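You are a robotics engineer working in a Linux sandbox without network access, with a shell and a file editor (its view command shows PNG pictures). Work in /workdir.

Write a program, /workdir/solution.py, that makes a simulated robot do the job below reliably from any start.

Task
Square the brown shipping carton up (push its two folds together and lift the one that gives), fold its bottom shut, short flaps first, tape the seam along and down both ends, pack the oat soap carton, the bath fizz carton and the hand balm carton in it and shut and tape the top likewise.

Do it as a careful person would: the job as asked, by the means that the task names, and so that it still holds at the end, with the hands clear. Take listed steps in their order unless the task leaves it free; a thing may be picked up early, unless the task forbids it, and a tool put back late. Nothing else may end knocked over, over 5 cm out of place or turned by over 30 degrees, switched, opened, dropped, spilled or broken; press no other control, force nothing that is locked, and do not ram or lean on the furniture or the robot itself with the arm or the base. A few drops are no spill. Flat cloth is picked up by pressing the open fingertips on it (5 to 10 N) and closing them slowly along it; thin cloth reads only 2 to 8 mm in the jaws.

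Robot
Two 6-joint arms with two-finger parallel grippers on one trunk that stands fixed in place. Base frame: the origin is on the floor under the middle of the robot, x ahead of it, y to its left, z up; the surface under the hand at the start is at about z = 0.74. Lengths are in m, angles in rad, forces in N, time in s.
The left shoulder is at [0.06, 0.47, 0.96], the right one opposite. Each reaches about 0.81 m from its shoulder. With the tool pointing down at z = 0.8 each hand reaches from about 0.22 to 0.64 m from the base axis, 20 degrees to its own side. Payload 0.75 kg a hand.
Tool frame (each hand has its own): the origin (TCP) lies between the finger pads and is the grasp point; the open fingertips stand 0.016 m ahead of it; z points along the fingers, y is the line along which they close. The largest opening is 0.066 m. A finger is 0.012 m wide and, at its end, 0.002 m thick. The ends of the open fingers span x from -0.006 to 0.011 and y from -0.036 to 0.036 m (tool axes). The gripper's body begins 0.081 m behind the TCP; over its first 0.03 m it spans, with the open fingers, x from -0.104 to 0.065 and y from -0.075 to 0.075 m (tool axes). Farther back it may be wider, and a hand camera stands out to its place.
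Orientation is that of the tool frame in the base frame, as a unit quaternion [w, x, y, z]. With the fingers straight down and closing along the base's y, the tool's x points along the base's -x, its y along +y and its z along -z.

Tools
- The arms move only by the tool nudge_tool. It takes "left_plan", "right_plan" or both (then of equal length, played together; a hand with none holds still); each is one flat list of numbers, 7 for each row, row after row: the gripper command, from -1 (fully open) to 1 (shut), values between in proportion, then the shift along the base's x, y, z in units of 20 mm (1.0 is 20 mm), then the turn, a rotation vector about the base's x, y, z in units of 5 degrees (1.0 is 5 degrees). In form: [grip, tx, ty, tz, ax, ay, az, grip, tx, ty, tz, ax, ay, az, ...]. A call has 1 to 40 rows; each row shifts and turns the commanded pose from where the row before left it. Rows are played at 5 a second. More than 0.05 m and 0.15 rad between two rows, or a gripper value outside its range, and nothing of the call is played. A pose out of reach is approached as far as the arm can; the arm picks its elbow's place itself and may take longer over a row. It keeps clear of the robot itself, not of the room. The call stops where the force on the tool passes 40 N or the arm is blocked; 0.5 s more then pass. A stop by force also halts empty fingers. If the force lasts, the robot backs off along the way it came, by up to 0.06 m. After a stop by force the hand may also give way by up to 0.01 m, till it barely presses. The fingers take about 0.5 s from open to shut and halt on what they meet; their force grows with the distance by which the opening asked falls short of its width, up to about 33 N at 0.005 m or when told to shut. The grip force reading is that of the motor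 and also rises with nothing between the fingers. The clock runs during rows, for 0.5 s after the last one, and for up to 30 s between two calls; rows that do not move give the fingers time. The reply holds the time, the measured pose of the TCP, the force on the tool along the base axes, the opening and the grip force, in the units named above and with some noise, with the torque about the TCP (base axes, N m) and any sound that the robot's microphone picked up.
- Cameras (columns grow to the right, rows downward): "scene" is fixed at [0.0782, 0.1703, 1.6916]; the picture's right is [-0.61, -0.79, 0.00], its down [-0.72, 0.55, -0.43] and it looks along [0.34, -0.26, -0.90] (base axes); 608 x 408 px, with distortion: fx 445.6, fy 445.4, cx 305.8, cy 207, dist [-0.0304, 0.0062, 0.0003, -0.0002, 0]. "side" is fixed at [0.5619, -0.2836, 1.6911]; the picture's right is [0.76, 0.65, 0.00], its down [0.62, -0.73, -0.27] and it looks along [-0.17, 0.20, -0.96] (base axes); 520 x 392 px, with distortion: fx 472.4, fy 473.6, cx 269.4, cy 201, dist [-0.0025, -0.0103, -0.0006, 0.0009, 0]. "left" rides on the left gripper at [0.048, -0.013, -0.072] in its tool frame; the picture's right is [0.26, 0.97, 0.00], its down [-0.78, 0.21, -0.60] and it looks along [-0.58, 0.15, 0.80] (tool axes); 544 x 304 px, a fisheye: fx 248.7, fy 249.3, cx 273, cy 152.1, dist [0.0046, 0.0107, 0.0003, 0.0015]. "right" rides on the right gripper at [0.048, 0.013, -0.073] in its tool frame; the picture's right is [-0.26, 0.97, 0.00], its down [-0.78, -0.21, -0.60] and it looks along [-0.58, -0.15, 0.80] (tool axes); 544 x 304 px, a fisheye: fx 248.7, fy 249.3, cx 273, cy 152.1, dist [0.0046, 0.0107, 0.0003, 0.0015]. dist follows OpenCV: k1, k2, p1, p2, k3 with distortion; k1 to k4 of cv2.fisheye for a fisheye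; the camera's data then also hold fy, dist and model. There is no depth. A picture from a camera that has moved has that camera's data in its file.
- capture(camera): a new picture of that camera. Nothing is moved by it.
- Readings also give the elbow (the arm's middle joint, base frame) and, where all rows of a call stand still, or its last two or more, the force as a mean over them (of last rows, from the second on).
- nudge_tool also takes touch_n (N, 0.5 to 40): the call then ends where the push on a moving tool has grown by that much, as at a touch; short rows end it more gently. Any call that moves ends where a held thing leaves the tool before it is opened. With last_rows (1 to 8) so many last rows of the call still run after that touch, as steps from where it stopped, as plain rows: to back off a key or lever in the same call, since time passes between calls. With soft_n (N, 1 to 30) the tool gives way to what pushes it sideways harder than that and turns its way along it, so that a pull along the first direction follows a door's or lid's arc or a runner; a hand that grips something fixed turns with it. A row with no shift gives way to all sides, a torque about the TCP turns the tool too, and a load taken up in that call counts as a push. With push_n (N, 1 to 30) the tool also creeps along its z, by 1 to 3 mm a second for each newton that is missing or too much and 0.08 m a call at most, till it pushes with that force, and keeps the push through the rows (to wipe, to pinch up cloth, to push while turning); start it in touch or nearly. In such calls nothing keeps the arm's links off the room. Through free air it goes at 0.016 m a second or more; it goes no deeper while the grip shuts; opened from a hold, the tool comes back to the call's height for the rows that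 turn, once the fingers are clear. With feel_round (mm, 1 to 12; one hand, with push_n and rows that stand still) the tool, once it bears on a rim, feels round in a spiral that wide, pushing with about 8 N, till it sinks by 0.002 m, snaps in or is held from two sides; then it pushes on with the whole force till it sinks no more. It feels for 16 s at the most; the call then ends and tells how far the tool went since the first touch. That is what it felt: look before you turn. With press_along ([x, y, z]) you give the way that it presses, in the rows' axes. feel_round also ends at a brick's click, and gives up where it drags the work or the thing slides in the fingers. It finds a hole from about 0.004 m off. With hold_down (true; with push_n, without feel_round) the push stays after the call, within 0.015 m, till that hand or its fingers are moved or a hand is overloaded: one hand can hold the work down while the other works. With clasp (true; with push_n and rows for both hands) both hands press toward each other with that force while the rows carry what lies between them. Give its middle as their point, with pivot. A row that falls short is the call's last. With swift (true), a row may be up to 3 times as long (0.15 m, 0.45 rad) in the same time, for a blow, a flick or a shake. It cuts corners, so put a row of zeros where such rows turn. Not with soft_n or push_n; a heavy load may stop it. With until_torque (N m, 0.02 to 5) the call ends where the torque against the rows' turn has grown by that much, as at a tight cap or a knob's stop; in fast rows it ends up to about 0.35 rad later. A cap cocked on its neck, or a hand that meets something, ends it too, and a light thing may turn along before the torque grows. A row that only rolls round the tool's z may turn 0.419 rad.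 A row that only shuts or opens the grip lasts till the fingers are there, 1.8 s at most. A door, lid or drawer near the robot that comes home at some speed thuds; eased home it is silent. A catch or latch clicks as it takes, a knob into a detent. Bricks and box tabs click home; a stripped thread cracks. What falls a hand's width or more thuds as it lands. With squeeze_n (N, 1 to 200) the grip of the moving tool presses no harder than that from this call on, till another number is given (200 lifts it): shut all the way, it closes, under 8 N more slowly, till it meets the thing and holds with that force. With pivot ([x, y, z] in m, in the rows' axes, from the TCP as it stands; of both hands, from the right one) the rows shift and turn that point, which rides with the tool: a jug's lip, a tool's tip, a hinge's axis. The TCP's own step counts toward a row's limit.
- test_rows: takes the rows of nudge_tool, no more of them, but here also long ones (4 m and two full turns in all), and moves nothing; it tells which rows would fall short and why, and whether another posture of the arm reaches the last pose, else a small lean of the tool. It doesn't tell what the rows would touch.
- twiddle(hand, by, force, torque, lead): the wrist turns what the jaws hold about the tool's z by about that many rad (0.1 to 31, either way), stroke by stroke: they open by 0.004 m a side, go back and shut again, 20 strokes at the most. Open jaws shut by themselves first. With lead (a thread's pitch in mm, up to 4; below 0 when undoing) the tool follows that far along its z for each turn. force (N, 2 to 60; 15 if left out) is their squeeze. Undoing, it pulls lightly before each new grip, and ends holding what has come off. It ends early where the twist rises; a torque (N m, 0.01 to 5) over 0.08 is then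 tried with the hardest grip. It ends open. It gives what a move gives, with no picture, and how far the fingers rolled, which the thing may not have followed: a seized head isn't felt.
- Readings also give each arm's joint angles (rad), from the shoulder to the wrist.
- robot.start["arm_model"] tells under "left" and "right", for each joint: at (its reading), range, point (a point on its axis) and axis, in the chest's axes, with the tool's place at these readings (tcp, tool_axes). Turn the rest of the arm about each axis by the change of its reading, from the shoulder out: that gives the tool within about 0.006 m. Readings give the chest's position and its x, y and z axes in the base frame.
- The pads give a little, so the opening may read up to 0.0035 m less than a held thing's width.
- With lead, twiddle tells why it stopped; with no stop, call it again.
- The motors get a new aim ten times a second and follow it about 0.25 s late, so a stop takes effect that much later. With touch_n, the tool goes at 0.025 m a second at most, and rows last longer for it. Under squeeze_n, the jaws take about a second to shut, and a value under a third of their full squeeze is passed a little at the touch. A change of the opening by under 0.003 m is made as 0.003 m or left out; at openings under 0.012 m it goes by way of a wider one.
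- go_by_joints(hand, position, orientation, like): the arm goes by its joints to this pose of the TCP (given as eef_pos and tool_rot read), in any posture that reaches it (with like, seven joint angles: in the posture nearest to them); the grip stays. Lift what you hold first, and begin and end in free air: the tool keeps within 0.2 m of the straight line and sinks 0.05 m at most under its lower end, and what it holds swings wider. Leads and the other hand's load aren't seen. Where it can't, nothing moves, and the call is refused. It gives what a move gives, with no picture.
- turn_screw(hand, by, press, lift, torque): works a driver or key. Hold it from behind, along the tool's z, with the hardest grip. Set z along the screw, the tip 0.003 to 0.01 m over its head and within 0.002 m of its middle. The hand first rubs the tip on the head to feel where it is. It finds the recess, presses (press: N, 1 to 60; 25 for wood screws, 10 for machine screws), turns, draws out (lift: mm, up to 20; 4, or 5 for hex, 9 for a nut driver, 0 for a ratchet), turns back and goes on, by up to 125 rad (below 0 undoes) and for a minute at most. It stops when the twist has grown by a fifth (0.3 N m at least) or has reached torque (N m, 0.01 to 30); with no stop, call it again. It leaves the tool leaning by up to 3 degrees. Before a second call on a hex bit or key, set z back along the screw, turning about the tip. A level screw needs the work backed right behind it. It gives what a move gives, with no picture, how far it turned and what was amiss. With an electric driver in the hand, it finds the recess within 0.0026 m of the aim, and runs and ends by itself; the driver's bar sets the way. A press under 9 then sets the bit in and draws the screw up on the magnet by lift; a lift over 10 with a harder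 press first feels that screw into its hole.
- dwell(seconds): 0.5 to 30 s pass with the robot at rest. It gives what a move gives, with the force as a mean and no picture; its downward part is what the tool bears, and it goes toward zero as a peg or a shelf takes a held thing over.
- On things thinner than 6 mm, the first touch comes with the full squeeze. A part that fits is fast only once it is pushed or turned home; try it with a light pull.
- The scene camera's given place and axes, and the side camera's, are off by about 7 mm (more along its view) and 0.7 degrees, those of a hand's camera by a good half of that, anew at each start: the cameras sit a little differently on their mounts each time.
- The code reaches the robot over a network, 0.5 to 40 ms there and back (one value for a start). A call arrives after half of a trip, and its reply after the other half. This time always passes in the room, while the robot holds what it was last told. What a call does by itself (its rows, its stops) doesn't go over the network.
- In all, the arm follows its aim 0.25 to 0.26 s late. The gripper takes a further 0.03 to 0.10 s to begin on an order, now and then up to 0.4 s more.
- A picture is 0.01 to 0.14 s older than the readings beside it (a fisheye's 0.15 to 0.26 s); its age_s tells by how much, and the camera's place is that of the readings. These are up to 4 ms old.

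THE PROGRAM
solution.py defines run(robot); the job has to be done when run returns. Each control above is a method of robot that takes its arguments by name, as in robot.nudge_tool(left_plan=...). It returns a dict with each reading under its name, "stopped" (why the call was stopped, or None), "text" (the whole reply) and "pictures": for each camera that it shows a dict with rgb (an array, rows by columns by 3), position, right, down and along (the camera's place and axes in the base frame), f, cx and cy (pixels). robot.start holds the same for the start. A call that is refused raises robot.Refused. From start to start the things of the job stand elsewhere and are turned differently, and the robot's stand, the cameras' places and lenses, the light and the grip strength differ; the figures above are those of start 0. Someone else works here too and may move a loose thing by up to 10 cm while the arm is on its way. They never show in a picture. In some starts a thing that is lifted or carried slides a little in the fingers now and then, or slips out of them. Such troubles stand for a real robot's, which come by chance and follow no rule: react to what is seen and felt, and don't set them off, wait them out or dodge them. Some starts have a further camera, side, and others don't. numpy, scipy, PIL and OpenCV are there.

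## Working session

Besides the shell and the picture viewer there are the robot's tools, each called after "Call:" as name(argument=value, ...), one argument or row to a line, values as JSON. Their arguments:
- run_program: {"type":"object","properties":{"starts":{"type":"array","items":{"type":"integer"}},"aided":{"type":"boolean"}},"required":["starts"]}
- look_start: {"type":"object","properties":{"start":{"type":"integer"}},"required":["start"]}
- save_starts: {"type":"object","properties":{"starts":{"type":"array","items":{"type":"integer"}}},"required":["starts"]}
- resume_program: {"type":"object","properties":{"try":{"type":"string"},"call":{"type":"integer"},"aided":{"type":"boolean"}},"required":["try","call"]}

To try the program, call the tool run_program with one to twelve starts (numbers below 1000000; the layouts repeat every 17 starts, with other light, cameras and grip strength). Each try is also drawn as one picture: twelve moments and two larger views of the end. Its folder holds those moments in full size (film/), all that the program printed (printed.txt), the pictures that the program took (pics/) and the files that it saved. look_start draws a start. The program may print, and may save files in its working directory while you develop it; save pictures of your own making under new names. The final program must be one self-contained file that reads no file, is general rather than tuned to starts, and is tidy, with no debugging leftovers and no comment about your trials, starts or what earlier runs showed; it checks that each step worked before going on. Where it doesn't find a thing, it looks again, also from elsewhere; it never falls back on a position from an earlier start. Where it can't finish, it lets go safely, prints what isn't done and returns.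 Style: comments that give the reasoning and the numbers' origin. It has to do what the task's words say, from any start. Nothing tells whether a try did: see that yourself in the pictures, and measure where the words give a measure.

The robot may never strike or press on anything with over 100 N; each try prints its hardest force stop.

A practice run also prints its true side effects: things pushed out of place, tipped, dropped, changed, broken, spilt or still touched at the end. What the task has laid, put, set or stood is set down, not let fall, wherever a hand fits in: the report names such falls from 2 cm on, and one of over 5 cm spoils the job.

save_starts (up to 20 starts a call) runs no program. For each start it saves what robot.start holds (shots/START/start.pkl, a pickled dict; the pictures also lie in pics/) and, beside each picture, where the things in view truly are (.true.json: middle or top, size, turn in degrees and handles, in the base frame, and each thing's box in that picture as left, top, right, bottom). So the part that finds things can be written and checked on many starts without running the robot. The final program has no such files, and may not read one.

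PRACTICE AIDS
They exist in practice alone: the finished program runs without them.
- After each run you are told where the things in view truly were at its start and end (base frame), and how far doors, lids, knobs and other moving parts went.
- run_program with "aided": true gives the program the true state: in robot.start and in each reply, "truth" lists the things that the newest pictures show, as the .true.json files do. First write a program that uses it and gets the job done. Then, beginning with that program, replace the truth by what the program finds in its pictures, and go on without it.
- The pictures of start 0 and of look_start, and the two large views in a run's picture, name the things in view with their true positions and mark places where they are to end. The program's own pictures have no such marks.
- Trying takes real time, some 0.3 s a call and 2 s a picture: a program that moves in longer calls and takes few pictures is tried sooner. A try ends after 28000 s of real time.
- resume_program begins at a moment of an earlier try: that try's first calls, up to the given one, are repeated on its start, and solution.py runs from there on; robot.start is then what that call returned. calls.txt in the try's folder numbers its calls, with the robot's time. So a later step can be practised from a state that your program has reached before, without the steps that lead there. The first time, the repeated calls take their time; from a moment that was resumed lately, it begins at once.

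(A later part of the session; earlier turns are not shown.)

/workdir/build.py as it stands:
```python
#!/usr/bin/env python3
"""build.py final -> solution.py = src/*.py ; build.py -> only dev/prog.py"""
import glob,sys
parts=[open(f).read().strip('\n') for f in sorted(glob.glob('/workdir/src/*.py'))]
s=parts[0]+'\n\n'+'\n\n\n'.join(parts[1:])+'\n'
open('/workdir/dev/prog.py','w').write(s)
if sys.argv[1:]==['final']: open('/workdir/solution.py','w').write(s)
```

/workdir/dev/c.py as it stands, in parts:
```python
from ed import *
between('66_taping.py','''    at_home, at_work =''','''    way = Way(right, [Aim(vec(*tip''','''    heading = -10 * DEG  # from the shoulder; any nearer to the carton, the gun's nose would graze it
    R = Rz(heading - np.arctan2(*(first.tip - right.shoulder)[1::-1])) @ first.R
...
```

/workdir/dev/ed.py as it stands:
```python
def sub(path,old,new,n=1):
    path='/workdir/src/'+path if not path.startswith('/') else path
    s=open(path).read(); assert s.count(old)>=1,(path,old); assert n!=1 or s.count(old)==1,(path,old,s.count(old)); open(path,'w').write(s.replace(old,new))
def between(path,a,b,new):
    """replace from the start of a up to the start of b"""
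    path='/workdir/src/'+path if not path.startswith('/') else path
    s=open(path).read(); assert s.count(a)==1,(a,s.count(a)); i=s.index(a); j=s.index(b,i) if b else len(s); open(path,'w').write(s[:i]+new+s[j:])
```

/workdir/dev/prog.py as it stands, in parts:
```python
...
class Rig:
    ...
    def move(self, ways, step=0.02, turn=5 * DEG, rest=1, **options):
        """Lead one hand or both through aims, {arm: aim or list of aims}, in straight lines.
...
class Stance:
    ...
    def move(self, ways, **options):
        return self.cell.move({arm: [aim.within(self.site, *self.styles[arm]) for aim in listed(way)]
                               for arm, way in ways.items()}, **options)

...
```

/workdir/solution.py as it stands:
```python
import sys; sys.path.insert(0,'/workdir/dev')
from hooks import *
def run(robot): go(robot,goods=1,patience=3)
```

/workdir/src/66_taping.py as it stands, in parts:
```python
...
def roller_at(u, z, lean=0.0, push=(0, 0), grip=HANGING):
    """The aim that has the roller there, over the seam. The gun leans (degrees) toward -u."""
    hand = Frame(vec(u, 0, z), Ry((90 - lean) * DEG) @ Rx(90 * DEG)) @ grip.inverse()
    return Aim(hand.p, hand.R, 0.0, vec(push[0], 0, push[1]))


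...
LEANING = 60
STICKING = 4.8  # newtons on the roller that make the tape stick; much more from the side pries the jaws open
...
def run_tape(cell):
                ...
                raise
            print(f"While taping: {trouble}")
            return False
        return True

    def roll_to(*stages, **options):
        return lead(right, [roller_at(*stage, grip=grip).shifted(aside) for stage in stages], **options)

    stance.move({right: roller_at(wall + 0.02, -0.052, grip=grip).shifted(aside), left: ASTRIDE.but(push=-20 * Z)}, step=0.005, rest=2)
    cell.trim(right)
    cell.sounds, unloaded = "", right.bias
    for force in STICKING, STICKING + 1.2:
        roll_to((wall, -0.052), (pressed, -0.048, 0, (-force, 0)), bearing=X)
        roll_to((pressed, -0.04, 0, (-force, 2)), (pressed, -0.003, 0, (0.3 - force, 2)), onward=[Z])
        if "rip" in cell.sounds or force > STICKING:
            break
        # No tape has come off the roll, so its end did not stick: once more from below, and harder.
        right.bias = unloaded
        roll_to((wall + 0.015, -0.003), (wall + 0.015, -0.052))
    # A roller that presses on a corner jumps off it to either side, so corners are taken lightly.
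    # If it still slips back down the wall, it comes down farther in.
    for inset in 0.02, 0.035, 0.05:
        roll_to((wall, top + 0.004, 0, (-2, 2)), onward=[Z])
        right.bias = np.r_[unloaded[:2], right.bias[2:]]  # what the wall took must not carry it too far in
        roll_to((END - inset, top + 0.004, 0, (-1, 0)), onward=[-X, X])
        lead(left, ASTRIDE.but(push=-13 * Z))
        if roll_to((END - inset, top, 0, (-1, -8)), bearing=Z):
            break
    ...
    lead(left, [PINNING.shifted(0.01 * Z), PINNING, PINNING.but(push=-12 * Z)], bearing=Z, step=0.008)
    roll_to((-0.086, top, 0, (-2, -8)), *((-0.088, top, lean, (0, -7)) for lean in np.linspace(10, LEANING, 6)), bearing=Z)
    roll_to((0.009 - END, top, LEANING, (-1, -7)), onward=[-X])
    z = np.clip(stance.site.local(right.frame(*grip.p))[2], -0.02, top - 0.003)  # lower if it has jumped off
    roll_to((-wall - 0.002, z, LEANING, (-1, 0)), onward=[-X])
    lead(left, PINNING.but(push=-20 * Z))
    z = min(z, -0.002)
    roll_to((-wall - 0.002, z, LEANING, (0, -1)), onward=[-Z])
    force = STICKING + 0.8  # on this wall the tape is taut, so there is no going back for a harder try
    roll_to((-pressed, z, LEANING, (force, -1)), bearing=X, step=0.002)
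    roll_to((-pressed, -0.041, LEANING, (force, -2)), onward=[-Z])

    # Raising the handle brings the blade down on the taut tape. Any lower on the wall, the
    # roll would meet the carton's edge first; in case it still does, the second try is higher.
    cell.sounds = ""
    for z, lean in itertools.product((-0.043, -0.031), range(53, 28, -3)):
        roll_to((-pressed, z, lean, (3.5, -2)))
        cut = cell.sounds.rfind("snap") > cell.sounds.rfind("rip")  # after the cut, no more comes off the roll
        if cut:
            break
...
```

```bash
cd /workdir/dev; python3 - <<'EOF'
from ed import *
between('66_taping.py','    for force in STICKING, STICKING + 1.2:','    # A roller that presses on a corner','''    up_the_wall(STICKING)
    if "rip" not in cell.sounds:  # the tape's end did not stick: once more from below, and harder
        right.bias = unloaded
        roll_to((wall + 0.015, -0.003), (wall + 0.015, -0.052))
        up_the_wall(STICKING + 1.2)
''')
sub('66_taping.py','''    stance.move({right: roller_at(wall + 0.02, -0.052, grip=grip)''','''    def up_the_wall(force):
        roll_to((wall, -0.052), (pressed, -0.048, 0, (-force, 0)), bearing=X)
        roll_to((pressed, -0.04, 0, (-force, 2)), (pressed, -0.003, 0, (0.3 - force, 2)), onward=[Z])

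    stance.move({right: roller_at(wall + 0.02, -0.052, grip=grip)''')
sub('66_taping.py','''    force = STICKING + 0.8  # on this wall the tape is taut, so there is no going back for a harder try
    roll_to((-pressed, z, LEANING, (force, -1)), bearing=X, step=0.002)
    roll_to((-pressed, -0.041, LEANING, (force, -2)), onward=[-Z])
''','''    firmly = STICKING + 0.8  # on this wall the tape is taut, so there is no going back for a harder try
    roll_to((-pressed, z, LEANING, (firmly, -1)), bearing=X, step=0.002)
    roll_to((-pressed, -0.041, LEANING, (firmly, -2)), onward=[-Z])
''')
EOF
cd ..; ./build.py final; python3 -m pyflakes solution.py 2>&1 | head; python3 -c "import solution"; wc solution.py; grep -n -i "trial\|start[0-9]\|debug\|open(\|pickle\|truth" solution.py; cat src/05_head.py src/10_geometry.py src/30_camera.py src/40_vision.py
```

```text
python3.13: No module named pyflakes
  2598  17061 131650 solution.py
1640:def prise_open(cell, stance):
1683:        prise_open(cell, stance)
"""Set up a flat shipping carton, tape its bottom, pack three goods in it, shut and tape its top.

Two things shape the program. The arms are soft and their readings are off by millimetres and
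degrees, so each arm keeps a model of its own sag and friction, and touches are used wherever a
millimetre counts. The cameras give no depth, so the carton, the tape gun and the goods are found
by fitting models of their edges to the pictures.

The job is a list of steps, each of which checks its own result. After any trouble the hands draw
back, the program looks at how things stand, and it goes on with the first step that is still due.
"""
import itertools
import re
from collections import Counter
from contextlib import suppress
from dataclasses import dataclass, field, replace
from functools import partial

import cv2
import numpy as np
from scipy.ndimage import gaussian_filter, maximum_filter
from scipy.spatial import cKDTree
from scipy.spatial.transform import Rotation

# ======================================================================================
# Geometry. Lengths are in metres, angles in radians, forces in newtons.
# ======================================================================================

DEG = np.pi / 180
X, Y, Z = np.eye(3)
TABLE = 0.74  # the calibration is shifted so that the table top lies exactly here


class Trouble(Exception):
    """A step did not work; the text says what was seen or felt."""


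class Refusal(Trouble):
    """The robot did not take an order, and nothing has moved."""


def vec(*numbers):
    return np.array(numbers, float)


def length(v):
    return np.linalg.norm(v, axis=-1)


def unit(v):
    return v / length(v)[..., None]


def wrapped(angle, period=2 * np.pi):
    return (angle + period / 2) % period - period / 2


def turned(rotation_vector):
    return Rotation.from_rotvec(rotation_vector).as_matrix()


def turn_of(R):
    return Rotation.from_matrix(R).as_rotvec()


def turn_about(k, angle):
    """The turn about axis k, for one angle or an array of them."""
    R = np.zeros(np.shape(angle) + (3, 3))
    R[..., k, k], R[..., k - 1, k - 2], R[..., k - 2, k - 1] = 1, np.sin(angle), -np.sin(angle)
    R[..., k - 1, k - 1] = R[..., k - 2, k - 2] = np.cos(angle)
    return R


Rx, Ry, Rz = (partial(turn_about, k) for k in range(3))


def axes_from(z, x):
    """Axes with the given z, and x as near to the given one as can be."""
    z = unit(z)
    x = unit(x - z * (x @ z))
    return np.column_stack([x, np.cross(z, x), z])


DOWN = axes_from(-Z, -X)


def slanted(heading, slant, spin=0.0):
    """Tool axes for fingers that slant from straight down toward `heading` (degrees).

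    Without spin the fingers close along a level line; at 90 degrees, in the upright plane.
    """
    return Rz(heading * DEG) @ Ry(-slant * DEG) @ DOWN @ Rz(spin * DEG)


@dataclass(frozen=True)
class Frame:
    """A place and three axes. Called with local coordinates, it gives the point."""

    p: np.ndarray
    R: np.ndarray

    def __call__(self, *local):
        return self.p + self.R @ local

    def __matmul__(self, other):
        return Frame(self(*other.p), self.R @ other.R)

    def inverse(self):
        return Frame(-self.R.T @ self.p, self.R.T)

    def local(self, points):
        return (points - self.p) @ self.R

    def world(self, points):
        return points @ self.R.T + self.p

    @property
    def yaw(self):
        return np.arctan2(self.R[1, 0], self.R[0, 0])


def on_table(x, y, yaw, height=0.0):
    return Frame(vec(x, y, TABLE + height), Rz(yaw))


BASE = Frame(np.zeros(3), np.eye(3))


class Block:
    """A cuboid between two corners that are given in a frame."""

    def __init__(self, low, high, frame=BASE):
        self.half = np.subtract(high, low) / 2
        self.frame = Frame(frame(*(low + self.half)), frame.R)

    def distance(self, points):
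        """From each point to the surface; below zero inside."""
        d = np.abs(self.frame.local(points)) - self.half
        return length(np.maximum(d, 0)) + np.minimum(d.max(-1), 0)

    def skin(self, spacing=0.016):
        """Points all over the surface."""
        ticks = [np.linspace(-1, 1, int(2 * h / spacing) + 2) for h in self.half]
        grid = np.array(list(itertools.product(*ticks)))
        return self.frame.world(grid[np.abs(grid).max(1) == 1] * self.half)


def clearance(points, blocks):
    """The least distance of the points from the blocks; exact only under 0.05 m."""
    low, high = points.min(0), points.max(0)
    middle, radius = (low + high) / 2, length(high - low) / 2
    near = [b for b in blocks if b.distance(middle) < radius + 0.05]
    return min([0.05] + [b.distance(points).min() for b in near])
# ======================================================================================
# The hand cameras and their calibration
# ======================================================================================

class View:
    """A picture from a hand's camera, with the readings that tell where it was taken."""

    def __init__(self, rig, arm, rest=2):
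        rig.move({arm: arm.aim}, rest=rest)  # the picture is up to 0.26 s older than the readings
        picture = rig.call("capture", camera=arm.name)["pictures"][arm.name]
        self.arm, self.rgb, self.dist = arm, picture["rgb"], picture["dist"]
        self.focal, self.centre = vec(picture["f"], picture["fy"]), vec(picture["cx"], picture["cy"])
        self.angles, self.residue, self.gap = arm.angles, arm.residue, arm.gap
        self.place()
        self.develop()

    def develop(self):
        """Colours as logarithms, which shadows only shift, and a mask without the robot."""
        rgb = cv2.GaussianBlur(self.rgb.astype(np.float32), (0, 0), 0.8)
        red, green, blue = np.moveaxis(np.log(rgb + 12), -1, 0)
        # Wood, card and tape differ only in warmth; tint is whatever leads off that line.
        self.warmth = red - blue
        self.tint = red - green - 0.43 * self.warmth
        self.tones = np.dstack([(red + green + blue) / 3, 2.5 * self.warmth, 3 * self.tint])
        grey = (np.abs(self.tint) < 0.12) & (np.abs(self.warmth) < 0.2)
        dark = (rgb.max(-1) < np.where(grey, 105, 45)).astype(np.uint8)
        robot = cv2.morphologyEx(dark, cv2.MORPH_OPEN, np.ones((5, 5), np.uint8))
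        self.clear = 1 - cv2.dilate(robot, np.ones((7, 7), np.uint8))

    def place(self):
        errors = self.arm.errors
        hand, mount = self.arm.links(self.angles + errors[:6])[0], MOUNT[self.arm.name]
        self.hand = Frame(hand.p + self.residue, hand.R)
        self.eye = self.hand @ Frame(mount.p + errors[6:9], turned(errors[9:12]) @ mount.R)

    def spread(self, angle):
        """The fisheye's distortion factor at an angle off its axis."""
        return 1 + sum(k * angle ** (2 * n + 2) for n, k in enumerate(self.dist))

    def pixels(self, points):
        local = self.eye.local(points)
        out = length(local[..., :2]) + 1e-12
        angle = np.arctan2(out, local[..., 2])
        return local[..., :2] * (angle * self.spread(angle) / out)[..., None] * self.focal + self.centre

    def read(self, image, pixels):
        """What an image of this view holds at rows of pixels, and where that can be trusted."""
        x, y = np.moveaxis(pixels.astype(np.float32), -1, 0)
        return cv2.remap(image, x, y, cv2.INTER_LINEAR), cv2.remap(self.clear, x, y, cv2.INTER_NEAREST) > 0

    def bearings(self, pixels):
        """Unit rays in the camera's own axes."""
        flat = (pixels - self.centre) / self.focal
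        angle = out = length(flat) + 1e-12
        for _ in range(6):
            angle = out / self.spread(angle)
        return np.concatenate([flat * (np.sin(angle) / out)[..., None], np.cos(angle)[..., None]], -1)


def looking(arm, eye, target, roll=0.0):
    """The aim that puts a hand's camera at `eye` with `target` in view above the fingers."""
    mount = MOUNT[arm.name]
    sight = mount.R @ vec(0, -np.sin(14 * DEG), np.cos(14 * DEG))
    R = axes_from(target - eye, Rz(roll * DEG) @ -X - Z / 2) @ axes_from(sight, X).T
    return Aim(eye - R @ mount.p, R, WIDEST)


def features(views):
    """SIFT features of one camera's views, except on the fingers, which are dark in them all."""
    lit = np.percentile([v.rgb.max(-1) for v in views], 80, axis=0) > 95
    mask = cv2.erode(lit.astype(np.uint8), np.ones((9, 9), np.uint8))
    sift = cv2.SIFT_create(1500, contrastThreshold=0.015, enable_precise_upscale=True)
    found = []
    for view in views:
        points, looks = sift.detectAndCompute(cv2.cvtColor(view.rgb, cv2.COLOR_RGB2GRAY), mask)
        if len(points) > 10:
            found.append((view, view.bearings(np.array([p.pt for p in points])),
                          np.sqrt(looks / looks.sum(1, keepdims=True))))
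    return found


def matches(first, second, gate, ratio):
    """Bearings of features that look alike and whose rays pass within `gate` rad of each other."""
    (a, bearings_a, looks_a), (b, bearings_b, looks_b) = first, second
    rays_a, rays_b, base = bearings_a @ a.eye.R.T, bearings_b @ b.eye.R.T, unit(b.eye.p - a.eye.p)
    normals = unit(np.cross(base, rays_a))
    meet = ((np.abs(normals @ rays_b.T) < gate) & (np.cross(normals, base) @ rays_b.T > 0)
            & ((rays_a @ base)[:, None] > rays_b @ base - gate))
    unlike = np.sqrt(np.maximum(2 - 2 * np.where(meet, looks_a @ looks_b.T, 0), 0))
    rows = np.arange(len(unlike))
    best, second_best = np.argpartition(unlike, 1, axis=1)[:, :2].T
    good = ((unlike[rows, best] < np.minimum(0.42, ratio * unlike[rows, second_best]))
            & (unlike.argmin(0)[best] == rows))
    return bearings_a[good], bearings_b[best[good]]


def calibrate(rig, views):
    """Find both arms' errors from the rule that two rays to one feature must meet.

    The readings are off by degrees at the wrist, which is centimetres at the fingertips, but
    mostly as constant offsets of the joints. Returns the features' places.
    """
    found = [f for arm in rig.arms for f in features([v for v in views if v.arm is arm])]
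    # How large the errors are expected to be, after the robot's description.
    prior = np.tile(np.repeat([1.2 * DEG, 3 * DEG, 0.0025, 0.3 * DEG, 0.004], 3), 2)

    def leverage(view):
        """How the camera's place and turn change with each of the 30 errors."""
        own = np.hstack([view.arm.jacobian(view.angles + view.arm.errors[:6], view.eye.p),
                         np.kron(np.eye(2), view.hand.R), np.eye(6, 3)])
        return np.hstack([own * (view.arm is arm) for arm in rig.arms])

    # Each round matches anew within a narrower gate, and tolerates ever smaller misses (rad).
    for gate, ratio, tolerances in ((0.2, 0.72, np.geomspace(0.06, 0.004, 10)),
                                    (0.02, 0.75, np.geomspace(0.008, 0.003, 4)),
                                    (0.008, 0.8, np.geomspace(0.003, 0.002, 4))):
        pairs = [(a[0], b[0], *matches(a, b, gate, ratio)) for a, b in itertools.combinations(found, 2)
                 if length(a[0].eye.p - b[0].eye.p) > 0.03]
        pairs = [pair for pair in pairs if len(pair[2]) >= 5]
        if len(pairs) < len(views):
            raise Trouble("too few features to calibrate the arms")
        for tolerance in tolerances:
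            errors = np.concatenate([arm.errors for arm in rig.arms])
            normal, slope, places = np.diag(prior ** -2), errors / prior ** 2, []
            levers = {view: leverage(view) for view in views}
            for first, second, a, b in pairs:
                a, b, base = a @ first.eye.R.T, b @ second.eye.R.T, second.eye.p - first.eye.p
                na, nb, ab = np.cross(base, a), np.cross(base, b), np.cross(a, b)
                size = np.hypot(length(na), length(nb))[:, None]
                miss = (ab @ base)[:, None] / size
                by_base = ab - miss * (np.cross(a, na) + np.cross(b, nb)) / size
                by_a = np.cross(a, -nb - miss * np.cross(na, base) / size)
                by_b = np.cross(b, na - miss * np.cross(nb, base) / size)
                J = (np.hstack([-by_base, by_a]) @ levers[first] + np.hstack([by_base, by_b]) @ levers[second]) / size
                weighted = J / (1 + (miss / tolerance) ** 2) ** 2 / (3 * tolerance) ** 2
                normal, slope = normal + weighted.T @ J, slope + weighted.T @ miss[:, 0]
                sure = (np.abs(miss[:, 0]) < tolerance) & (length(ab) > 0.15)
                places.append((first.eye.p + a * ((nb * ab).sum(1) / length(ab) ** 2)[:, None])[sure])
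            rig.left.errors, rig.right.errors = np.split(errors - np.linalg.solve(normal, slope), 2)
            for view in views:
                view.place()
    return np.vstack(places)


# Camera place, spot looked at on the table, and roll in degrees. The set swings every joint
# widely, as the calibration needs, and stays 0.16 m above the table. It shows the goods
# (left), the carton (middle) and the tape gun (right) from at least three sides each.
SURVEY = {
    "left": ((0.21, 0.34, 1.16, 0.43, 0.19, 70), (0.28, 0.39, 0.98, 0.47, -0.16, 80),
             (0.45, 0.40, 0.99, 0.49, -0.06, 30), (0.25, 0.31, 0.96, 0.51, -0.20, -70),
             (0.32, 0.11, 0.98, 0.46, -0.22, -70), (0.35, 0.07, 1.03, 0.51, -0.16, -70),
             (0.39, -0.04, 1.11, 0.45, -0.21, 80), (0.38, 0.03, 1.11, 0.41, 0.13, 60),
             (0.30, 0.18, 1.16, 0.46, 0.16, -70)),
    "right": ((0.35, -0.04, 1.01, 0.47, -0.07, 10), (0.35, -0.15, 1.03, 0.49, -0.13, 80),
              (0.41, -0.13, 1.09, 0.53, -0.72, -70), (0.37, -0.27, 1.16, 0.57, -0.62, -50),
              (0.22, -0.28, 1.03, 0.50, -0.14, -80), (0.21, -0.35, 0.99, 0.52, -0.12, -80),
              (0.21, -0.53, 0.96, 0.55, -0.20, 80), (0.23, -0.60, 0.99, 0.49, -0.05, -30),
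              (0.38, -0.60, 1.22, 0.53, -0.46, -70))}


def survey(rig, scatter=0.0):
    """Look round with each hand in turn; `scatter` varies the places for a second round."""
    views = []
    for arm in rig.right, rig.left:
        rig.park(rig.other(arm))
        for *eye, x, y, roll in SURVEY[arm.name]:
            eye = eye + scatter * rig.random.uniform((-1, -1, 0), (0, 1, 1))
            rig.travel({arm: (looking(arm, eye, vec(x, y, TABLE), roll), 1)})
            views.append(View(rig, arm))
    return views
# ======================================================================================
# Finding known shapes in pictures. A shape is an array of parallelograms, four corners
# each: their borders are the edges to look for, and they hide what lies behind them.
# ======================================================================================

def plate(corner, first, second):
    return corner + np.array([0 * first, first, first + second, second])


def line(start, end):
    return np.array([start, end, end, start], float)


def border(points):
    return np.array([line(a, b) for a, b in zip(points, points[1:])])


def cuboid(size, middle=(0, 0, 0)):
    sides = np.diag(size)
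    return np.array([plate(middle - sides.sum(0) / 2 + far * sides[k], sides[k - 1], sides[k - 2])
                     for k in range(3) for far in (0, 1)])


def ring(radius, middle):
    return border(middle + radius * Rz(np.linspace(0, 2 * np.pi, 25)) @ X)


def edges_of(shape):
    return np.stack([shape, np.roll(shape, -1, 1)], 2).reshape(-1, 2, 3)


def stations(shape, spacing):
    """Evenly spaced spots on the shape's distinct edges: which edge, and how far along it."""
    edges = edges_of(shape)
    spans = length(edges[:, 1] - edges[:, 0])
    distinct = np.unique(edges.mean(1).round(4), axis=0, return_index=True)[1]
    counts = [(k, max(1, int(spans[k] / spacing))) for k in distinct if spans[k] > 0.002]
    return (np.concatenate([np.full(n, k) for k, n in counts]),
            np.concatenate([0.06 + 0.88 * (np.arange(n) + 0.5) / n for _, n in counts]))


def points_on(shape, which, part):
    start, end = np.moveaxis(edges_of(shape)[which], 1, 0)
    return start + (end - start) * part[:, None], unit(end - start)


def hidden(eye, points, shape):
    """Which points lie more than 3 mm behind one of the shape's plates."""
    corner, first, second = shape[:, 0], shape[:, 1] - shape[:, 0], shape[:, 3] - shape[:, 0]
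    normal, rays = np.cross(first, second), points - eye
    part = ((corner - eye) * normal).sum(1) / (rays @ normal.T + 1e-15)
    hit = eye + part[..., None] * rays[:, None] - corner
    behind = (part > 0) & ((1 - part) * length(rays)[:, None] > 0.003)
    for across in np.cross(second, normal), np.cross(normal, first):
        share = (hit * across).sum(2) / (length(normal) ** 2 + 1e-15)
        behind &= np.abs(share - 0.5) < 0.49
    return behind.any(1)


def edge_candidates(view, image, points, tangents, reach):
    """Look across each point's edge, `reach` pixels either way, for steps in the image.

    Returns the unit normals in the picture, the steps' offsets and weights, and which points
    could be looked at.
    """
    pixels = view.pixels(points)
    along = view.pixels(points + 0.001 * tangents) - pixels
    normals = unit(along[:, ::-1] * (1, -1) + 1e-9)
    offsets = np.arange(-reach - 1.5, reach + 1.6, 0.5)
    across = pixels[:, None] + normals[:, None] * offsets[:, None]
    strips, valid = zip(*(view.read(image, across + k * normals[:, None, ::-1] * (1, -1)) for k in (-2, 0, 2)))
    strip, valid = np.atleast_3d(np.mean(strips, 0)), np.all(valid, 0)
    steps = length(strip[:, 4:] - strip[:, :-4]) * (valid[:, 4:] & valid[:, :-4])
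    before, step, after = steps[:, :-2], steps[:, 1:-1], steps[:, 2:]
    peak = (step >= before) & (step > after) & (before > 0) & (after > 0)
    refined = offsets[3:-3] + 0.25 * peak * (before - after) / np.minimum(before - 2 * step + after, -1e-6)
    # Steps under 0.04 are grain; above 0.2 they all count much the same.
    weights = peak * np.clip((step - 0.04) / (step + 0.1), 0, 1)
    return normals, refined, weights, valid[:, len(offsets) // 2] & (length(along) > 0.15)


def fit(shape_at, guess, spread, images, reaches=(12, 8, 5, 3, 2.5), behind=()):
    """Adjust the numbers of `shape_at(*numbers)` until its edges lie on those in the images.

    `spread` is how far off each guess may be, `images` maps views to what is searched in them,
    and `behind` holds further plates that block the sight. Returns the numbers, the share of
    the visible edges that was found, and the numbers' uncertainty.
    """
    numbers, spread = np.array(guess, float), np.array(spread, float)
    for reach in reaches:
        shape = shape_at(*numbers)
        spots = stations(shape, 0.007)
        points, tangents = points_on(shape, *spots)
        nudged = np.array([points_on(shape_at(*(numbers + 0.001 * step)), *spots)[0] for step in np.diag(spread)])
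        rows = []
        for view, image in images.items():
            seen = ~hidden(view.eye.p, points, np.array([*shape, *behind])) & (view.eye.local(points)[:, 2] > 0.02)
            if seen.any():
                normals, offsets, weights, usable = edge_candidates(view, image, points[seen], tangents[seen], reach)
                J = ((view.pixels(nudged[:, seen]) - view.pixels(points[seen])) * normals).sum(2).T / 0.001
                if usable.any():
                    rows.append((J[usable], offsets[usable], weights[usable]))
        if not rows:
            return numbers, 0.0, spread
        J, offsets, weights = map(np.vstack, zip(*rows))
        change = np.zeros(len(numbers))
        for blur in np.geomspace(0.6 * reach, max(0.8, 0.2 * reach), 6):
            likely = weights * np.exp(-0.5 * ((offsets - (J @ change)[:, None]) / blur) ** 2)
            weighted = J.T / (likely.sum(1) + 0.15) / (2 * blur) ** 2
            normal = weighted * likely.sum(1) @ J + np.eye(len(numbers))
            change = np.linalg.solve(normal, weighted @ (likely * offsets).sum(1) - (numbers - guess) / spread)
        numbers = numbers + change * spread
    found = (likely.max(1) > 0.15).sum() / (len(likely) + 10)
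    return numbers, found, spread * np.sqrt(np.diag(np.linalg.inv(normal)))


def tones(views):
    return {view: view.tones for view in views}


def level_grid(middle, reach, height, cell):
    steps = np.arange(-round(reach / cell), round(reach / cell) + 1) * cell
    return np.stack(np.broadcast_arrays(middle[0] + steps[:, None], middle[1] + steps, height), -1)


def likely_places(shape, views, middle, reach, yaws, count=4):
    """The best (x, y, yaw) for a shape on the table, by trying all within `reach` of `middle`.

    The pictures are laid onto the plane of each level edge. A step there counts for the shape
    if it runs the edge's way, and against it if it runs across, so that clutter cancels.
    """
    cell = 0.003
    points, tangents = points_on(shape, *stations(shape, 0.015))
    level = np.abs(tangents[:, 2]) < 0.1
    points, tangents = points[level], tangents[level]
    span = 2 * round(reach / cell) + 1
    margin = int(length(points[:, :2]).max() / cell) + 1
    heights, layers = (points[:, 2] / 0.008).round(), {}
    for height in set(heights):
        grid = level_grid(middle, reach + margin * cell, TABLE + points[heights == height, 2].mean(), cell)
        total, seen = np.zeros(grid.shape[:2]), 1
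        for view in views:
            image, valid = view.read(cv2.GaussianBlur(view.tones, (0, 0), 1), view.pixels(grid))
            valid = cv2.erode(valid.astype(np.uint8), np.ones((3, 3), np.uint8))
            slope = np.gradient(image, axis=0) + 1j * np.gradient(image, axis=1)
            total, seen = total + valid * (slope ** 2).sum(2) / (length(slope) ** 2 + 0.04 ** 2), seen + valid
        layers[height] = gaussian_filter(total / seen, 1.2)
    scores = np.zeros((len(yaws), span, span))
    for score, yaw in zip(scores, yaws):
        cells = (points @ Rz(yaw).T / cell).round().astype(int) + margin
        turns = np.exp(-2j * (np.arctan2(tangents[:, 1], tangents[:, 0]) + yaw))
        for (i, j, _), turn, height in zip(cells, turns, heights):
            score -= (layers[height][i:i + span, j:j + span] * turn).real
    peaks = np.argwhere(scores == maximum_filter(scores, (5, 9, 9)))
    best = peaks[np.argsort(-scores[tuple(peaks.T)])[:count]]
    return [(*(middle[:2] + (peak[1:] - span // 2) * cell), yaws[peak[0]]) for peak in best]


# Each colour is a set of conditions on warmth and tint, met where they are above zero.
COLOURS = {"yellow": lambda w, t: (-0.11 - t, (w - 0.3) / 2, t + 0.43 * w + 0.12),
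           "purple": lambda w, t: (t - 0.13, 0.05 - w),
           "teal": lambda w, t: ((-0.35 - w) / 2, -0.15 - t),
           "red": lambda w, t: ((t - 0.25) / 2, (w - 0.5) / 2),
           "orange": lambda w, t: ((w - 0.75) / 2, t + 0.17)}


def painted(views, colour):
    """For each view an image that is 1 on the colour and 0 elsewhere, with the print filled in."""
    return {view: cv2.morphologyEx(np.clip(np.min(COLOURS[colour](view.warmth, view.tint), 0) / 0.12 + 0.5, 0, 1),
                                   cv2.MORPH_CLOSE, np.ones((5, 5), np.uint8)) for view in views}


def colour_share(images, points, shape):
    """How much of the colour shows on those points that the shape does not hide."""
    shown = seen = 0
    for view, image in images.items():
        (colour,), (valid,) = view.read(image, view.pixels(points)[None])
        valid &= ~hidden(view.eye.p, points, shape)
        shown, seen = shown + colour[valid].sum(), seen + valid.sum()
    return shown / (seen + 1)


def patches(images, middle, reach, height):
    """Patches of a level plane on which most views show the colour, largest first."""
    grid = level_grid(middle, reach, height, 0.004)
    votes, seen = np.zeros(grid.shape[:2]), 0.3
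    for view, image in images.items():
        colour, valid = view.read(image, view.pixels(grid))
        valid = valid * unit(view.eye.p - grid)[..., 2] ** 2  # steep views tell the most
        votes, seen = votes + valid * colour, seen + valid
    count, labels = cv2.connectedComponents((votes / seen > 0.5).astype(np.uint8))
    return sorted((grid[labels == k] for k in range(1, count) if (labels == k).sum() > 25), key=len, reverse=True)
```

```bash
cd /workdir; cp solution.py dev/solution_107.py; md5sum solution.py
```

```text
262fce58ce32b67716a2671b2ec5f94e  solution.py
```

Call:
run_program(
  starts=[166,167,168,169,170,171,172,173,174,175,176,177],
)

```text
start 166: the program ran to its end; ended at 1348 s after 863 calls; force stops 0; side effects: none; picture: runs/107_start166/film.png
truly, at the start (base frame, m): brown shipping carton middle [0.47, -0.106, 0.742], turned -104.0 degrees; oat soap carton middle [0.352, 0.143, 0.764], turned -63.0 degrees; brown shipping carton inside top [0.427, -0.095, 0.818], turned -104.0 degrees; bath fizz carton middle [0.432, 0.166, 0.768], turned -63.0 degrees; hand balm carton middle [0.501, 0.207, 0.765], turned -63.0 degrees; brown shipping carton back bottom flap middle [0.347, -0.229, 0.751], turned to 0.0 degrees (shut 90.0, open 0.0); brown shipping carton back wall middle [0.433, -0.251, 0.751], turned to 178.0 degrees (shut 90.0, open 0.0); brown shipping carton right bottom flap middle [0.342, -0.264, 0.744], turned to -0.0 degrees (shut 90.0, open 0.0); green work board middle [0.427, 0.17, 0.744], turned -63.0 degrees; brown shipping carton front bottom flap middle [0.384, -0.084, 0.742], turned to 0.0 degrees (shut 90.0, open 0.0); brown shipping carton left bottom flap middle [0.397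, -0.051, 0.748], turned to 0.0 degrees (shut 90.0, open 0.0); brown shipping carton left wall middle [0.479, -0.072, 0.748], turned to 2.0 degrees (shut 90.0, open 0.0); brown shipping carton back top flap middle [0.519, -0.273, 0.751], turned to 0.0 degrees (shut 90.0, open 0.0); brown shipping carton front top flap middle [0.556, -0.128, 0.742], turned to 0.0 degrees (shut 90.0, open 0.0); brown shipping carton left top flap middle [0.561, -0.093, 0.748], turned to 0.0 degrees (shut 90.0, open 0.0); carton leaflet middle [0.725, -0.082, 0.873], turned -92.0 degrees
truly, at the end (base frame, m): brown shipping carton middle [0.436, -0.075, 0.792], turned -34.0 degrees; oat soap carton middle [0.39, -0.104, 0.762], turned 56.0 degrees; brown shipping carton inside top [0.393, -0.138, 0.748], turned -34.0 degrees; bath fizz carton middle [0.428, -0.142, 0.766], turned 56.0 degrees; hand balm carton middle [0.392, -0.131, 0.798], turned -123.0 degrees; red tape gun middle [0.462, -0.518, 0.769], turned 5.0 degrees; brown shipping carton back top flap middle [0.374, -0.173, 0.843], turned to 90.4 degrees (shut 90.0, open 0.0); brown shipping carton back wall middle [0.353, -0.204, 0.792], turned to 91.6 degrees (shut 90.0, open 0.0); brown shipping carton left top flap middle [0.334, -0.097, 0.838], turned to 92.1 degrees (shut 90.0, open 0.0); brown shipping carton front top flap middle [0.415, -0.107, 0.843], turned to 90.4 degrees (shut 90.0, open 0.0); brown shipping carton back bottom flap middle [0.374, -0.173, 0.742], turned to 90.0 degrees (shut 90.0, open 0.0); green work board middle [0.427, 0.17, 0.744], turned -63.0 degrees; brown shipping carton left wall middle [0.302, -0.077, 0.792], turned to 88.4 degrees (shut 90.0, open 0.0)
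truly, parts that move: brown shipping carton back bottom flap turns from 90 (shut) to 0 (open) degrees: 0 at the start, 0 to 90.4 on the way, 90 at the end; brown shipping carton back wall turns from 90 (shut) to 0 (open) degrees: 178 at the start, 45 to 178 on the way, 91.6 at the end; brown shipping carton right bottom flap turns from 90 (shut) to 0 (open) degrees: -0 at the start, -0 to 156.9 on the way, 89.7 at the end; brown shipping carton front bottom flap turns from 90 (shut) to 0 (open) degrees: 0 at the start, 0 to 90.6 on the way, 90 at the end; brown shipping carton left bottom flap turns from 90 (shut) to 0 (open) degrees: 0 at the start, 0 to 160.2 on the way, 89.7 at the end; brown shipping carton left wall turns from 90 (shut) to 0 (open) degrees: 2 at the start, 2 to 135 on the way, 88.4 at the end; brown shipping carton back top flap turns from 90 (shut) to 0 (open) degrees: 0 at the start, -6.1 to 90.5 on the way, 90.4 at the end; brown shipping carton front top flap turns from 90 (shut) to 0 (open) degrees: 0 at the start, -0.2 to 90.4 on the way, 90.4 at the end
The carton is packed and taped shut.

start 167: the program ran to its end; ended at 1355 s after 863 calls; force stops 0; side effects: none; picture: runs/107_start167/film.png
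truly, at the start (base frame, m): brown shipping carton middle [0.431, -0.242, 0.742], turned -113.0 degrees; oat soap carton middle [0.467, 0.181, 0.764], turned 133.0 degrees; brown shipping carton inside top [0.39, -0.225, 0.818], turned -113.0 degrees; bath fizz carton middle [0.397, 0.136, 0.768], turned 133.0 degrees; hand balm carton middle [0.342, 0.077, 0.765], turned 133.0 degrees; brown shipping carton back top flap middle [0.455, -0.414, 0.751], turned to 0.0 degrees (shut 90.0, open 0.0); green work board middle [0.402, 0.133, 0.744], turned 133.0 degrees; brown shipping carton back wall middle [0.373, -0.38, 0.751], turned to 178.0 degrees (shut 90.0, open 0.0); brown shipping carton right top flap middle [0.438, -0.445, 0.744], turned to -0.0 degrees (shut 90.0, open 0.0); brown shipping carton right wall middle [0.36, -0.413, 0.744], turned to 2.0 degrees (shut 90.0, open 0.0); brown shipping carton front top flap middle [0.513, -0.276, 0.742], turned to 0.0 degrees (shut 90.0, open 0.0); brown shipping carton left top flap middle [0.523, -0.242, 0.748], turned to 0.0 degrees (shut 90.0, open 0.0); brown shipping carton left wall middle [0.445, -0.209, 0.748], turned to 2.0 degrees (shut 90.0, open 0.0); brown shipping carton back bottom flap middle [0.291, -0.346, 0.751], turned to 0.0 degrees (shut 90.0, open 0.0); brown shipping carton right bottom flap middle [0.282, -0.38, 0.744], turned to -0.0 degrees (shut 90.0, open 0.0); brown shipping carton left bottom flap middle [0.367, -0.177, 0.748], turned to 0.0 degrees (shut 90.0, open 0.0)
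truly, at the end (base frame, m): brown shipping carton middle [0.436, -0.076, 0.792], turned -37.0 degrees; oat soap carton middle [0.386, -0.103, 0.762], turned -128.0 degrees; brown shipping carton inside top [0.39, -0.137, 0.748], turned -37.0 degrees; bath fizz carton middle [0.423, -0.143, 0.766], turned 53.0 degrees; hand balm carton middle [0.389, -0.133, 0.799], turned -126.0 degrees; brown shipping carton back top flap middle [0.371, -0.171, 0.843], turned to 90.3 degrees (shut 90.0, open 0.0); brown shipping carton back wall middle [0.348, -0.202, 0.792], turned to 92.4 degrees (shut 90.0, open 0.0); brown shipping carton right top flap middle [0.45, -0.184, 0.838], turned to 92.0 degrees (shut 90.0, open 0.0); red tape gun middle [0.483, -0.601, 0.769], turned 24.0 degrees; brown shipping carton right wall middle [0.481, -0.206, 0.792], turned to 87.6 degrees (shut 90.0, open 0.0); brown shipping carton left top flap middle [0.335, -0.093, 0.839], turned to 90.9 degrees (shut 90.0, open 0.0); brown shipping carton front top flap middle [0.413, -0.106, 0.843], turned to 90.3 degrees (shut 90.0, open 0.0); brown shipping carton back bottom flap middle [0.371, -0.171, 0.742], turned to 90.0 degrees (shut 90.0, open 0.0)
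truly, parts that move: brown shipping carton back top flap turns from 90 (shut) to 0 (open) degrees: 0 at the start, -2.4 to 90.4 on the way, 90.3 at the end; brown shipping carton back wall turns from 90 (shut) to 0 (open) degrees: 178 at the start, 45 to 178 on the way, 92.4 at the end; brown shipping carton right top flap turns from 90 (shut) to 0 (open) degrees: -0 at the start, -0.5 to 157.5 on the way, 92 at the end; brown shipping carton right wall turns from 90 (shut) to 0 (open) degrees: 2 at the start, 2 to 135 on the way, 87.6 at the end; brown shipping carton front top flap turns from 90 (shut) to 0 (open) degrees: 0 at the start, -0.4 to 90.4 on the way, 90.3 at the end; brown shipping carton left top flap turns from 90 (shut) to 0 (open) degrees: 0 at the start, -0.9 to 155.2 on the way, 90.9 at the end; brown shipping carton left wall turns from 90 (shut) to 0 (open) degrees: 2 at the start, 2 to 135 on the way, 87.6 at the end; brown shipping carton back bottom flap turns from 90 (shut) to 0 (open) degrees: 0 at the start, 0 to 90.3 on the way, 90 at the end
The carton is packed and taped shut.

start 168: the program ran to its end; ended at 1622 s after 1048 calls; force stops 0; side effects: none; picture: runs/107_start168/film.png
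truly, at the start (base frame, m): oat soap carton middle [0.345, 0.173, 0.764], turned -71.0 degrees; brown shipping carton inside top [0.303, -0.094, 0.818], turned -117.0 degrees; bath fizz carton middle [0.427, 0.185, 0.768], turned -71.0 degrees; hand balm carton middle [0.501, 0.215, 0.765], turned -71.0 degrees; brown shipping carton left wall middle [0.359, -0.083, 0.748], turned to 2.0 degrees (shut 90.0, open 0.0); brown shipping carton back wall middle [0.276, -0.248, 0.751], turned to 178.0 degrees (shut 90.0, open 0.0); brown shipping carton left bottom flap middle [0.283, -0.045, 0.748], turned to 0.0 degrees (shut 90.0, open 0.0); brown shipping carton front bottom flap middle [0.264, -0.075, 0.742], turned to 0.0 degrees (shut 90.0, open 0.0); brown shipping carton left top flap middle [0.435, -0.121, 0.748], turned to 0.0 degrees (shut 90.0, open 0.0); brown shipping carton front top flap middle [0.423, -0.154, 0.742], turned to 0.0 degrees (shut 90.0, open 0.0); brown shipping carton back bottom flap middle [0.196, -0.208, 0.751], turned to 0.0 degrees (shut 90.0, open 0.0); brown shipping carton back top flap middle [0.355, -0.288, 0.751], turned to 0.0 degrees (shut 90.0, open 0.0); brown shipping carton right wall middle [0.26, -0.28, 0.744], turned to 2.0 degrees (shut 90.0, open 0.0); brown shipping carton right top flap middle [0.336, -0.318, 0.744], turned to -0.0 degrees (shut 90.0, open 0.0); green work board middle [0.424, 0.189, 0.744], turned -71.0 degrees; carton leaflet middle [0.61, -0.245, 0.873], turned -89.0 degrees
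truly, at the end (base frame, m): brown shipping carton middle [0.42, -0.094, 0.792], turned -43.0 degrees; oat soap carton middle [0.366, -0.111, 0.762], turned 49.0 degrees; brown shipping carton inside top [0.368, -0.15, 0.748], turned -43.0 degrees; bath fizz carton middle [0.401, -0.156, 0.766], turned -132.0 degrees; hand balm carton middle [0.37, -0.142, 0.799], turned -131.0 degrees; brown shipping carton back top flap middle [0.346, -0.182, 0.843], turned to 90.2 degrees (shut 90.0, open 0.0); brown shipping carton right top flap middle [0.423, -0.203, 0.839], turned to 90.2 degrees (shut 90.0, open 0.0); brown shipping carton back wall middle [0.32, -0.21, 0.792], turned to 92.0 degrees (shut 90.0, open 0.0); brown shipping carton right wall middle [0.452, -0.228, 0.792], turned to 88.0 degrees (shut 90.0, open 0.0); red tape gun middle [0.47, -0.608, 0.769], turned -8.0 degrees; brown shipping carton front top flap middle [0.394, -0.122, 0.843], turned to 90.3 degrees (shut 90.0, open 0.0); brown shipping carton left top flap middle [0.317, -0.101, 0.839], turned to 90.3 degrees (shut 90.0, open 0.0); brown shipping carton back bottom flap middle [0.346, -0.182, 0.742], turned to 90.0 degrees (shut 90.0, open 0.0); green work board middle [0.424, 0.189, 0.744], turned -71.0 degrees; carton leaflet middle [0.61, -0.245, 0.873], turned -89.0 degrees
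truly, parts that move: brown shipping carton left wall turns from 90 (shut) to 0 (open) degrees: 2 at the start, 2 to 135 on the way, 88 at the end; brown shipping carton back wall turns from 90 (shut) to 0 (open) degrees: 178 at the start, 45 to 178 on the way, 92 at the end; brown shipping carton left bottom flap turns from 90 (shut) to 0 (open) degrees: 0 at the start, 0 to 161.4 on the way, 89.7 at the end; brown shipping carton front bottom flap turns from 90 (shut) to 0 (open) degrees: 0 at the start, 0 to 90.5 on the way, 90 at the end; brown shipping carton left top flap turns from 90 (shut) to 0 (open) degrees: 0 at the start, -0.6 to 157.7 on the way, 90.3 at the end; brown shipping carton front top flap turns from 90 (shut) to 0 (open) degrees: 0 at the start, -0.3 to 90.3 on the way, 90.3 at the end; brown shipping carton back bottom flap turns from 90 (shut) to 0 (open) degrees: 0 at the start, 0 to 90.4 on the way, 90 at the end; brown shipping carton back top flap turns from 90 (shut) to 0 (open) degrees: 0 at the start, -3.3 to 90.4 on the way, 90.2 at the end
Trouble while closing its bottom: the tape gun slipped out of the right hand
Trouble while packing the hand balm carton: the hand balm carton slipped out of the left hand
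The carton is packed and taped shut.

start 169: the program ran to its end; ended at 1368 s after 901 calls; force stops 0; side effects: none; picture: runs/107_start169/film.png
truly, at the start (base frame, m): brown shipping carton middle [0.347, -0.189, 0.742], turned -97.0 degrees; oat soap carton middle [0.523, 0.086, 0.764], turned 82.0 degrees; brown shipping carton inside top [0.303, -0.184, 0.818], turned -97.0 degrees; bath fizz carton middle [0.444, 0.112, 0.768], turned 82.0 degrees; hand balm carton middle [0.364, 0.119, 0.765], turned 82.0 degrees; brown shipping carton back wall middle [0.329, -0.338, 0.751], turned to 178.0 degrees (shut 90.0, open 0.0); brown shipping carton back top flap middle [0.417, -0.349, 0.751], turned to 0.0 degrees (shut 90.0, open 0.0); brown shipping carton left wall middle [0.351, -0.155, 0.748], turned to 2.0 degrees (shut 90.0, open 0.0); brown shipping carton front top flap middle [0.435, -0.2, 0.742], turned to 0.0 degrees (shut 90.0, open 0.0); brown shipping carton left top flap middle [0.436, -0.165, 0.748], turned to 0.0 degrees (shut 90.0, open 0.0); brown shipping carton back bottom flap middle [0.24, -0.327, 0.751], turned to 0.0 degrees (shut 90.0, open 0.0); brown shipping carton front bottom flap middle [0.259, -0.178, 0.742], turned to 0.0 degrees (shut 90.0, open 0.0); brown shipping carton left bottom flap middle [0.267, -0.144, 0.748], turned to 0.0 degrees (shut 90.0, open 0.0); carton leaflet middle [0.641, -0.271, 0.873], turned -98.0 degrees; green work board middle [0.445, 0.107, 0.744], turned 82.0 degrees; red tape gun middle [0.469, -0.585, 0.769], turned -3.0 degrees
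truly, at the end (base frame, m): brown shipping carton middle [0.424, -0.088, 0.792], turned -37.0 degrees; oat soap carton middle [0.37, -0.113, 0.762], turned -126.0 degrees; brown shipping carton inside top [0.377, -0.149, 0.748], turned -37.0 degrees; bath fizz carton middle [0.411, -0.154, 0.766], turned -126.0 degrees; hand balm carton middle [0.373, -0.147, 0.799], turned 54.0 degrees; brown shipping carton back top flap middle [0.357, -0.182, 0.843], turned to 90.3 degrees (shut 90.0, open 0.0); brown shipping carton back wall middle [0.334, -0.212, 0.792], turned to 91.4 degrees (shut 90.0, open 0.0); red tape gun middle [0.484, -0.584, 0.769], turned -3.0 degrees; brown shipping carton front top flap middle [0.401, -0.118, 0.843], turned to 90.5 degrees (shut 90.0, open 0.0); brown shipping carton left top flap middle [0.32, -0.105, 0.837], turned to 93.4 degrees (shut 90.0, open 0.0); brown shipping carton back bottom flap middle [0.357, -0.182, 0.742], turned to 90.0 degrees (shut 90.0, open 0.0); carton leaflet middle [0.641, -0.271, 0.873], turned -98.0 degrees; brown shipping carton left wall middle [0.289, -0.083, 0.792], turned to 88.6 degrees (shut 90.0, open 0.0)
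truly, parts that move: brown shipping carton back wall turns from 90 (shut) to 0 (open) degrees: 178 at the start, 45 to 178 on the way, 91.4 at the end; brown shipping carton back top flap turns from 90 (shut) to 0 (open) degrees: 0 at the start, -2.5 to 90.6 on the way, 90.3 at the end; brown shipping carton left wall turns from 90 (shut) to 0 (open) degrees: 2 at the start, 2 to 135 on the way, 88.6 at the end; brown shipping carton front top flap turns from 90 (shut) to 0 (open) degrees: 0 at the start, -0.4 to 90.5 on the way, 90.5 at the end; brown shipping carton left top flap turns from 90 (shut) to 0 (open) degrees: 0 at the start, -0.8 to 157.3 on the way, 93.4 at the end; brown shipping carton back bottom flap turns from 90 (shut) to 0 (open) degrees: 0 at the start, 0 to 90.6 on the way, 90 at the end; brown shipping carton front bottom flap turns from 90 (shut) to 0 (open) degrees: 0 at the start, 0 to 90.8 on the way, 90 at the end; brown shipping carton left bottom flap turns from 90 (shut) to 0 (open) degrees: 0 at the start, 0 to 158.1 on the way, 89.7 at the end
The carton is packed and taped shut.

start 170: the program ran to its end; ended at 1949 s after 1255 calls; force stops 0; side effects: none; picture: runs/107_start170/film.png
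truly, at the start (base frame, m): brown shipping carton middle [0.375, -0.056, 0.742], turned -86.0 degrees; oat soap carton middle [0.446, 0.166, 0.764], turned 67.0 degrees; brown shipping carton inside top [0.331, -0.059, 0.818], turned -86.0 degrees; bath fizz carton middle [0.377, 0.212, 0.768], turned 67.0 degrees; hand balm carton middle [0.302, 0.239, 0.765], turned 67.0 degrees; green work board middle [0.377, 0.207, 0.744], turned 67.0 degrees; brown shipping carton left wall middle [0.373, -0.021, 0.748], turned to 2.0 degrees (shut 90.0, open 0.0); brown shipping carton left bottom flap middle [0.288, -0.027, 0.748], turned to 0.0 degrees (shut 90.0, open 0.0); brown shipping carton left top flap middle [0.458, -0.015, 0.748], turned to 0.0 degrees (shut 90.0, open 0.0); brown shipping carton front bottom flap middle [0.287, -0.063, 0.742], turned to 0.0 degrees (shut 90.0, open 0.0); brown shipping carton back bottom flap middle [0.297, -0.212, 0.751], turned to 0.0 degrees (shut 90.0, open 0.0); brown shipping carton front top flap middle [0.464, -0.05, 0.742], turned to 0.0 degrees (shut 90.0, open 0.0); brown shipping carton back wall middle [0.386, -0.206, 0.751], turned to 178.0 degrees (shut 90.0, open 0.0); brown shipping carton right bottom flap middle [0.304, -0.247, 0.744], turned to -0.0 degrees (shut 90.0, open 0.0); brown shipping carton right wall middle [0.388, -0.241, 0.744], turned to 2.0 degrees (shut 90.0, open 0.0); brown shipping carton back top flap middle [0.474, -0.2, 0.751], turned to 0.0 degrees (shut 90.0, open 0.0)
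truly, at the end (base frame, m): brown shipping carton middle [0.433, -0.082, 0.792], turned -36.0 degrees; oat soap carton middle [0.386, -0.105, 0.762], turned 53.0 degrees; brown shipping carton inside top [0.388, -0.144, 0.748], turned -36.0 degrees; bath fizz carton middle [0.423, -0.143, 0.766], turned 53.0 degrees; hand balm carton middle [0.386, -0.137, 0.799], turned 55.0 degrees; brown shipping carton back top flap middle [0.369, -0.178, 0.843], turned to 90.3 degrees (shut 90.0, open 0.0); red tape gun middle [0.489, -0.459, 0.769], turned 11.0 degrees; brown shipping carton back wall middle [0.346, -0.209, 0.792], turned to 91.8 degrees (shut 90.0, open 0.0); brown shipping carton right top flap middle [0.449, -0.189, 0.839], turned to 90.5 degrees (shut 90.0, open 0.0); green work board middle [0.377, 0.207, 0.744], turned 67.0 degrees; brown shipping carton right wall middle [0.48, -0.211, 0.792], turned to 88.2 degrees (shut 90.0, open 0.0); brown shipping carton left top flap middle [0.33, -0.101, 0.838], turned to 91.3 degrees (shut 90.0, open 0.0); brown shipping carton front top flap middle [0.41, -0.113, 0.843], turned to 90.4 degrees (shut 90.0, open 0.0); brown shipping carton back bottom flap middle [0.369, -0.178, 0.742], turned to 90.0 degrees (shut 90.0, open 0.0); brown shipping carton right bottom flap middle [0.449, -0.189, 0.745], turned to 89.7 degrees (shut 90.0, open 0.0)
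truly, parts that move: brown shipping carton left wall turns from 90 (shut) to 0 (open) degrees: 2 at the start, 2 to 135 on the way, 88.2 at the end; brown shipping carton left bottom flap turns from 90 (shut) to 0 (open) degrees: 0 at the start, 0 to 158.3 on the way, 89.7 at the end; brown shipping carton left top flap turns from 90 (shut) to 0 (open) degrees: 0 at the start, 0 to 159.8 on the way, 91.3 at the end; brown shipping carton front bottom flap turns from 90 (shut) to 0 (open) degrees: 0 at the start, 0 to 90.4 on the way, 90 at the end; brown shipping carton back bottom flap turns from 90 (shut) to 0 (open) degrees: 0 at the start, 0 to 90.4 on the way, 90 at the end; brown shipping carton front top flap turns from 90 (shut) to 0 (open) degrees: 0 at the start, -0.2 to 90.4 on the way, 90.4 at the end; brown shipping carton back wall turns from 90 (shut) to 0 (open) degrees: 178 at the start, 45 to 178 on the way, 91.8 at the end; brown shipping carton right bottom flap turns from 90 (shut) to 0 (open) degrees: -0 at the start, -0 to 156.2 on the way, 89.7 at the end
Trouble while closing its bottom: the tape was not heard to unwind
Trouble while closing its bottom: the tape gun slipped out of the right hand
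Trouble while closing its bottom: the tape was not heard to unwind
Trouble while packing the hand balm carton: the hand balm carton was not where it had been seen
The carton is packed and taped shut.

start 171: the program ran to its end; ended at 1427 s after 939 calls; force stops 0; side effects: none; picture: runs/107_start171/film.png
truly, at the start (base frame, m): brown shipping carton middle [0.395, -0.142, 0.742], turned -52.0 degrees; oat soap carton middle [0.567, 0.205, 0.764], turned 145.0 degrees; brown shipping carton inside top [0.36, -0.17, 0.818], turned -52.0 degrees; bath fizz carton middle [0.507, 0.147, 0.768], turned 145.0 degrees; hand balm carton middle [0.465, 0.078, 0.765], turned 145.0 degrees; green work board middle [0.513, 0.145, 0.744], turned 145.0 degrees; brown shipping carton back bottom flap middle [0.417, -0.315, 0.751], turned to 0.0 degrees (shut 90.0, open 0.0); brown shipping carton back wall middle [0.487, -0.261, 0.751], turned to 178.0 degrees (shut 90.0, open 0.0); brown shipping carton right bottom flap middle [0.442, -0.341, 0.744], turned to -0.0 degrees (shut 90.0, open 0.0); brown shipping carton right wall middle [0.509, -0.288, 0.744], turned to 2.0 degrees (shut 90.0, open 0.0); brown shipping carton left top flap middle [0.44, -0.062, 0.748], turned to 0.0 degrees (shut 90.0, open 0.0); brown shipping carton front bottom flap middle [0.325, -0.197, 0.742], turned to 0.0 degrees (shut 90.0, open 0.0); brown shipping carton back top flap middle [0.557, -0.206, 0.751], turned to 0.0 degrees (shut 90.0, open 0.0); brown shipping carton left bottom flap middle [0.306, -0.167, 0.748], turned to 0.0 degrees (shut 90.0, open 0.0); brown shipping carton left wall middle [0.373, -0.115, 0.748], turned to 2.0 degrees (shut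 90.0, open 0.0); brown shipping carton right top flap middle [0.576, -0.236, 0.744], turned to -0.0 degrees (shut 90.0, open 0.0)
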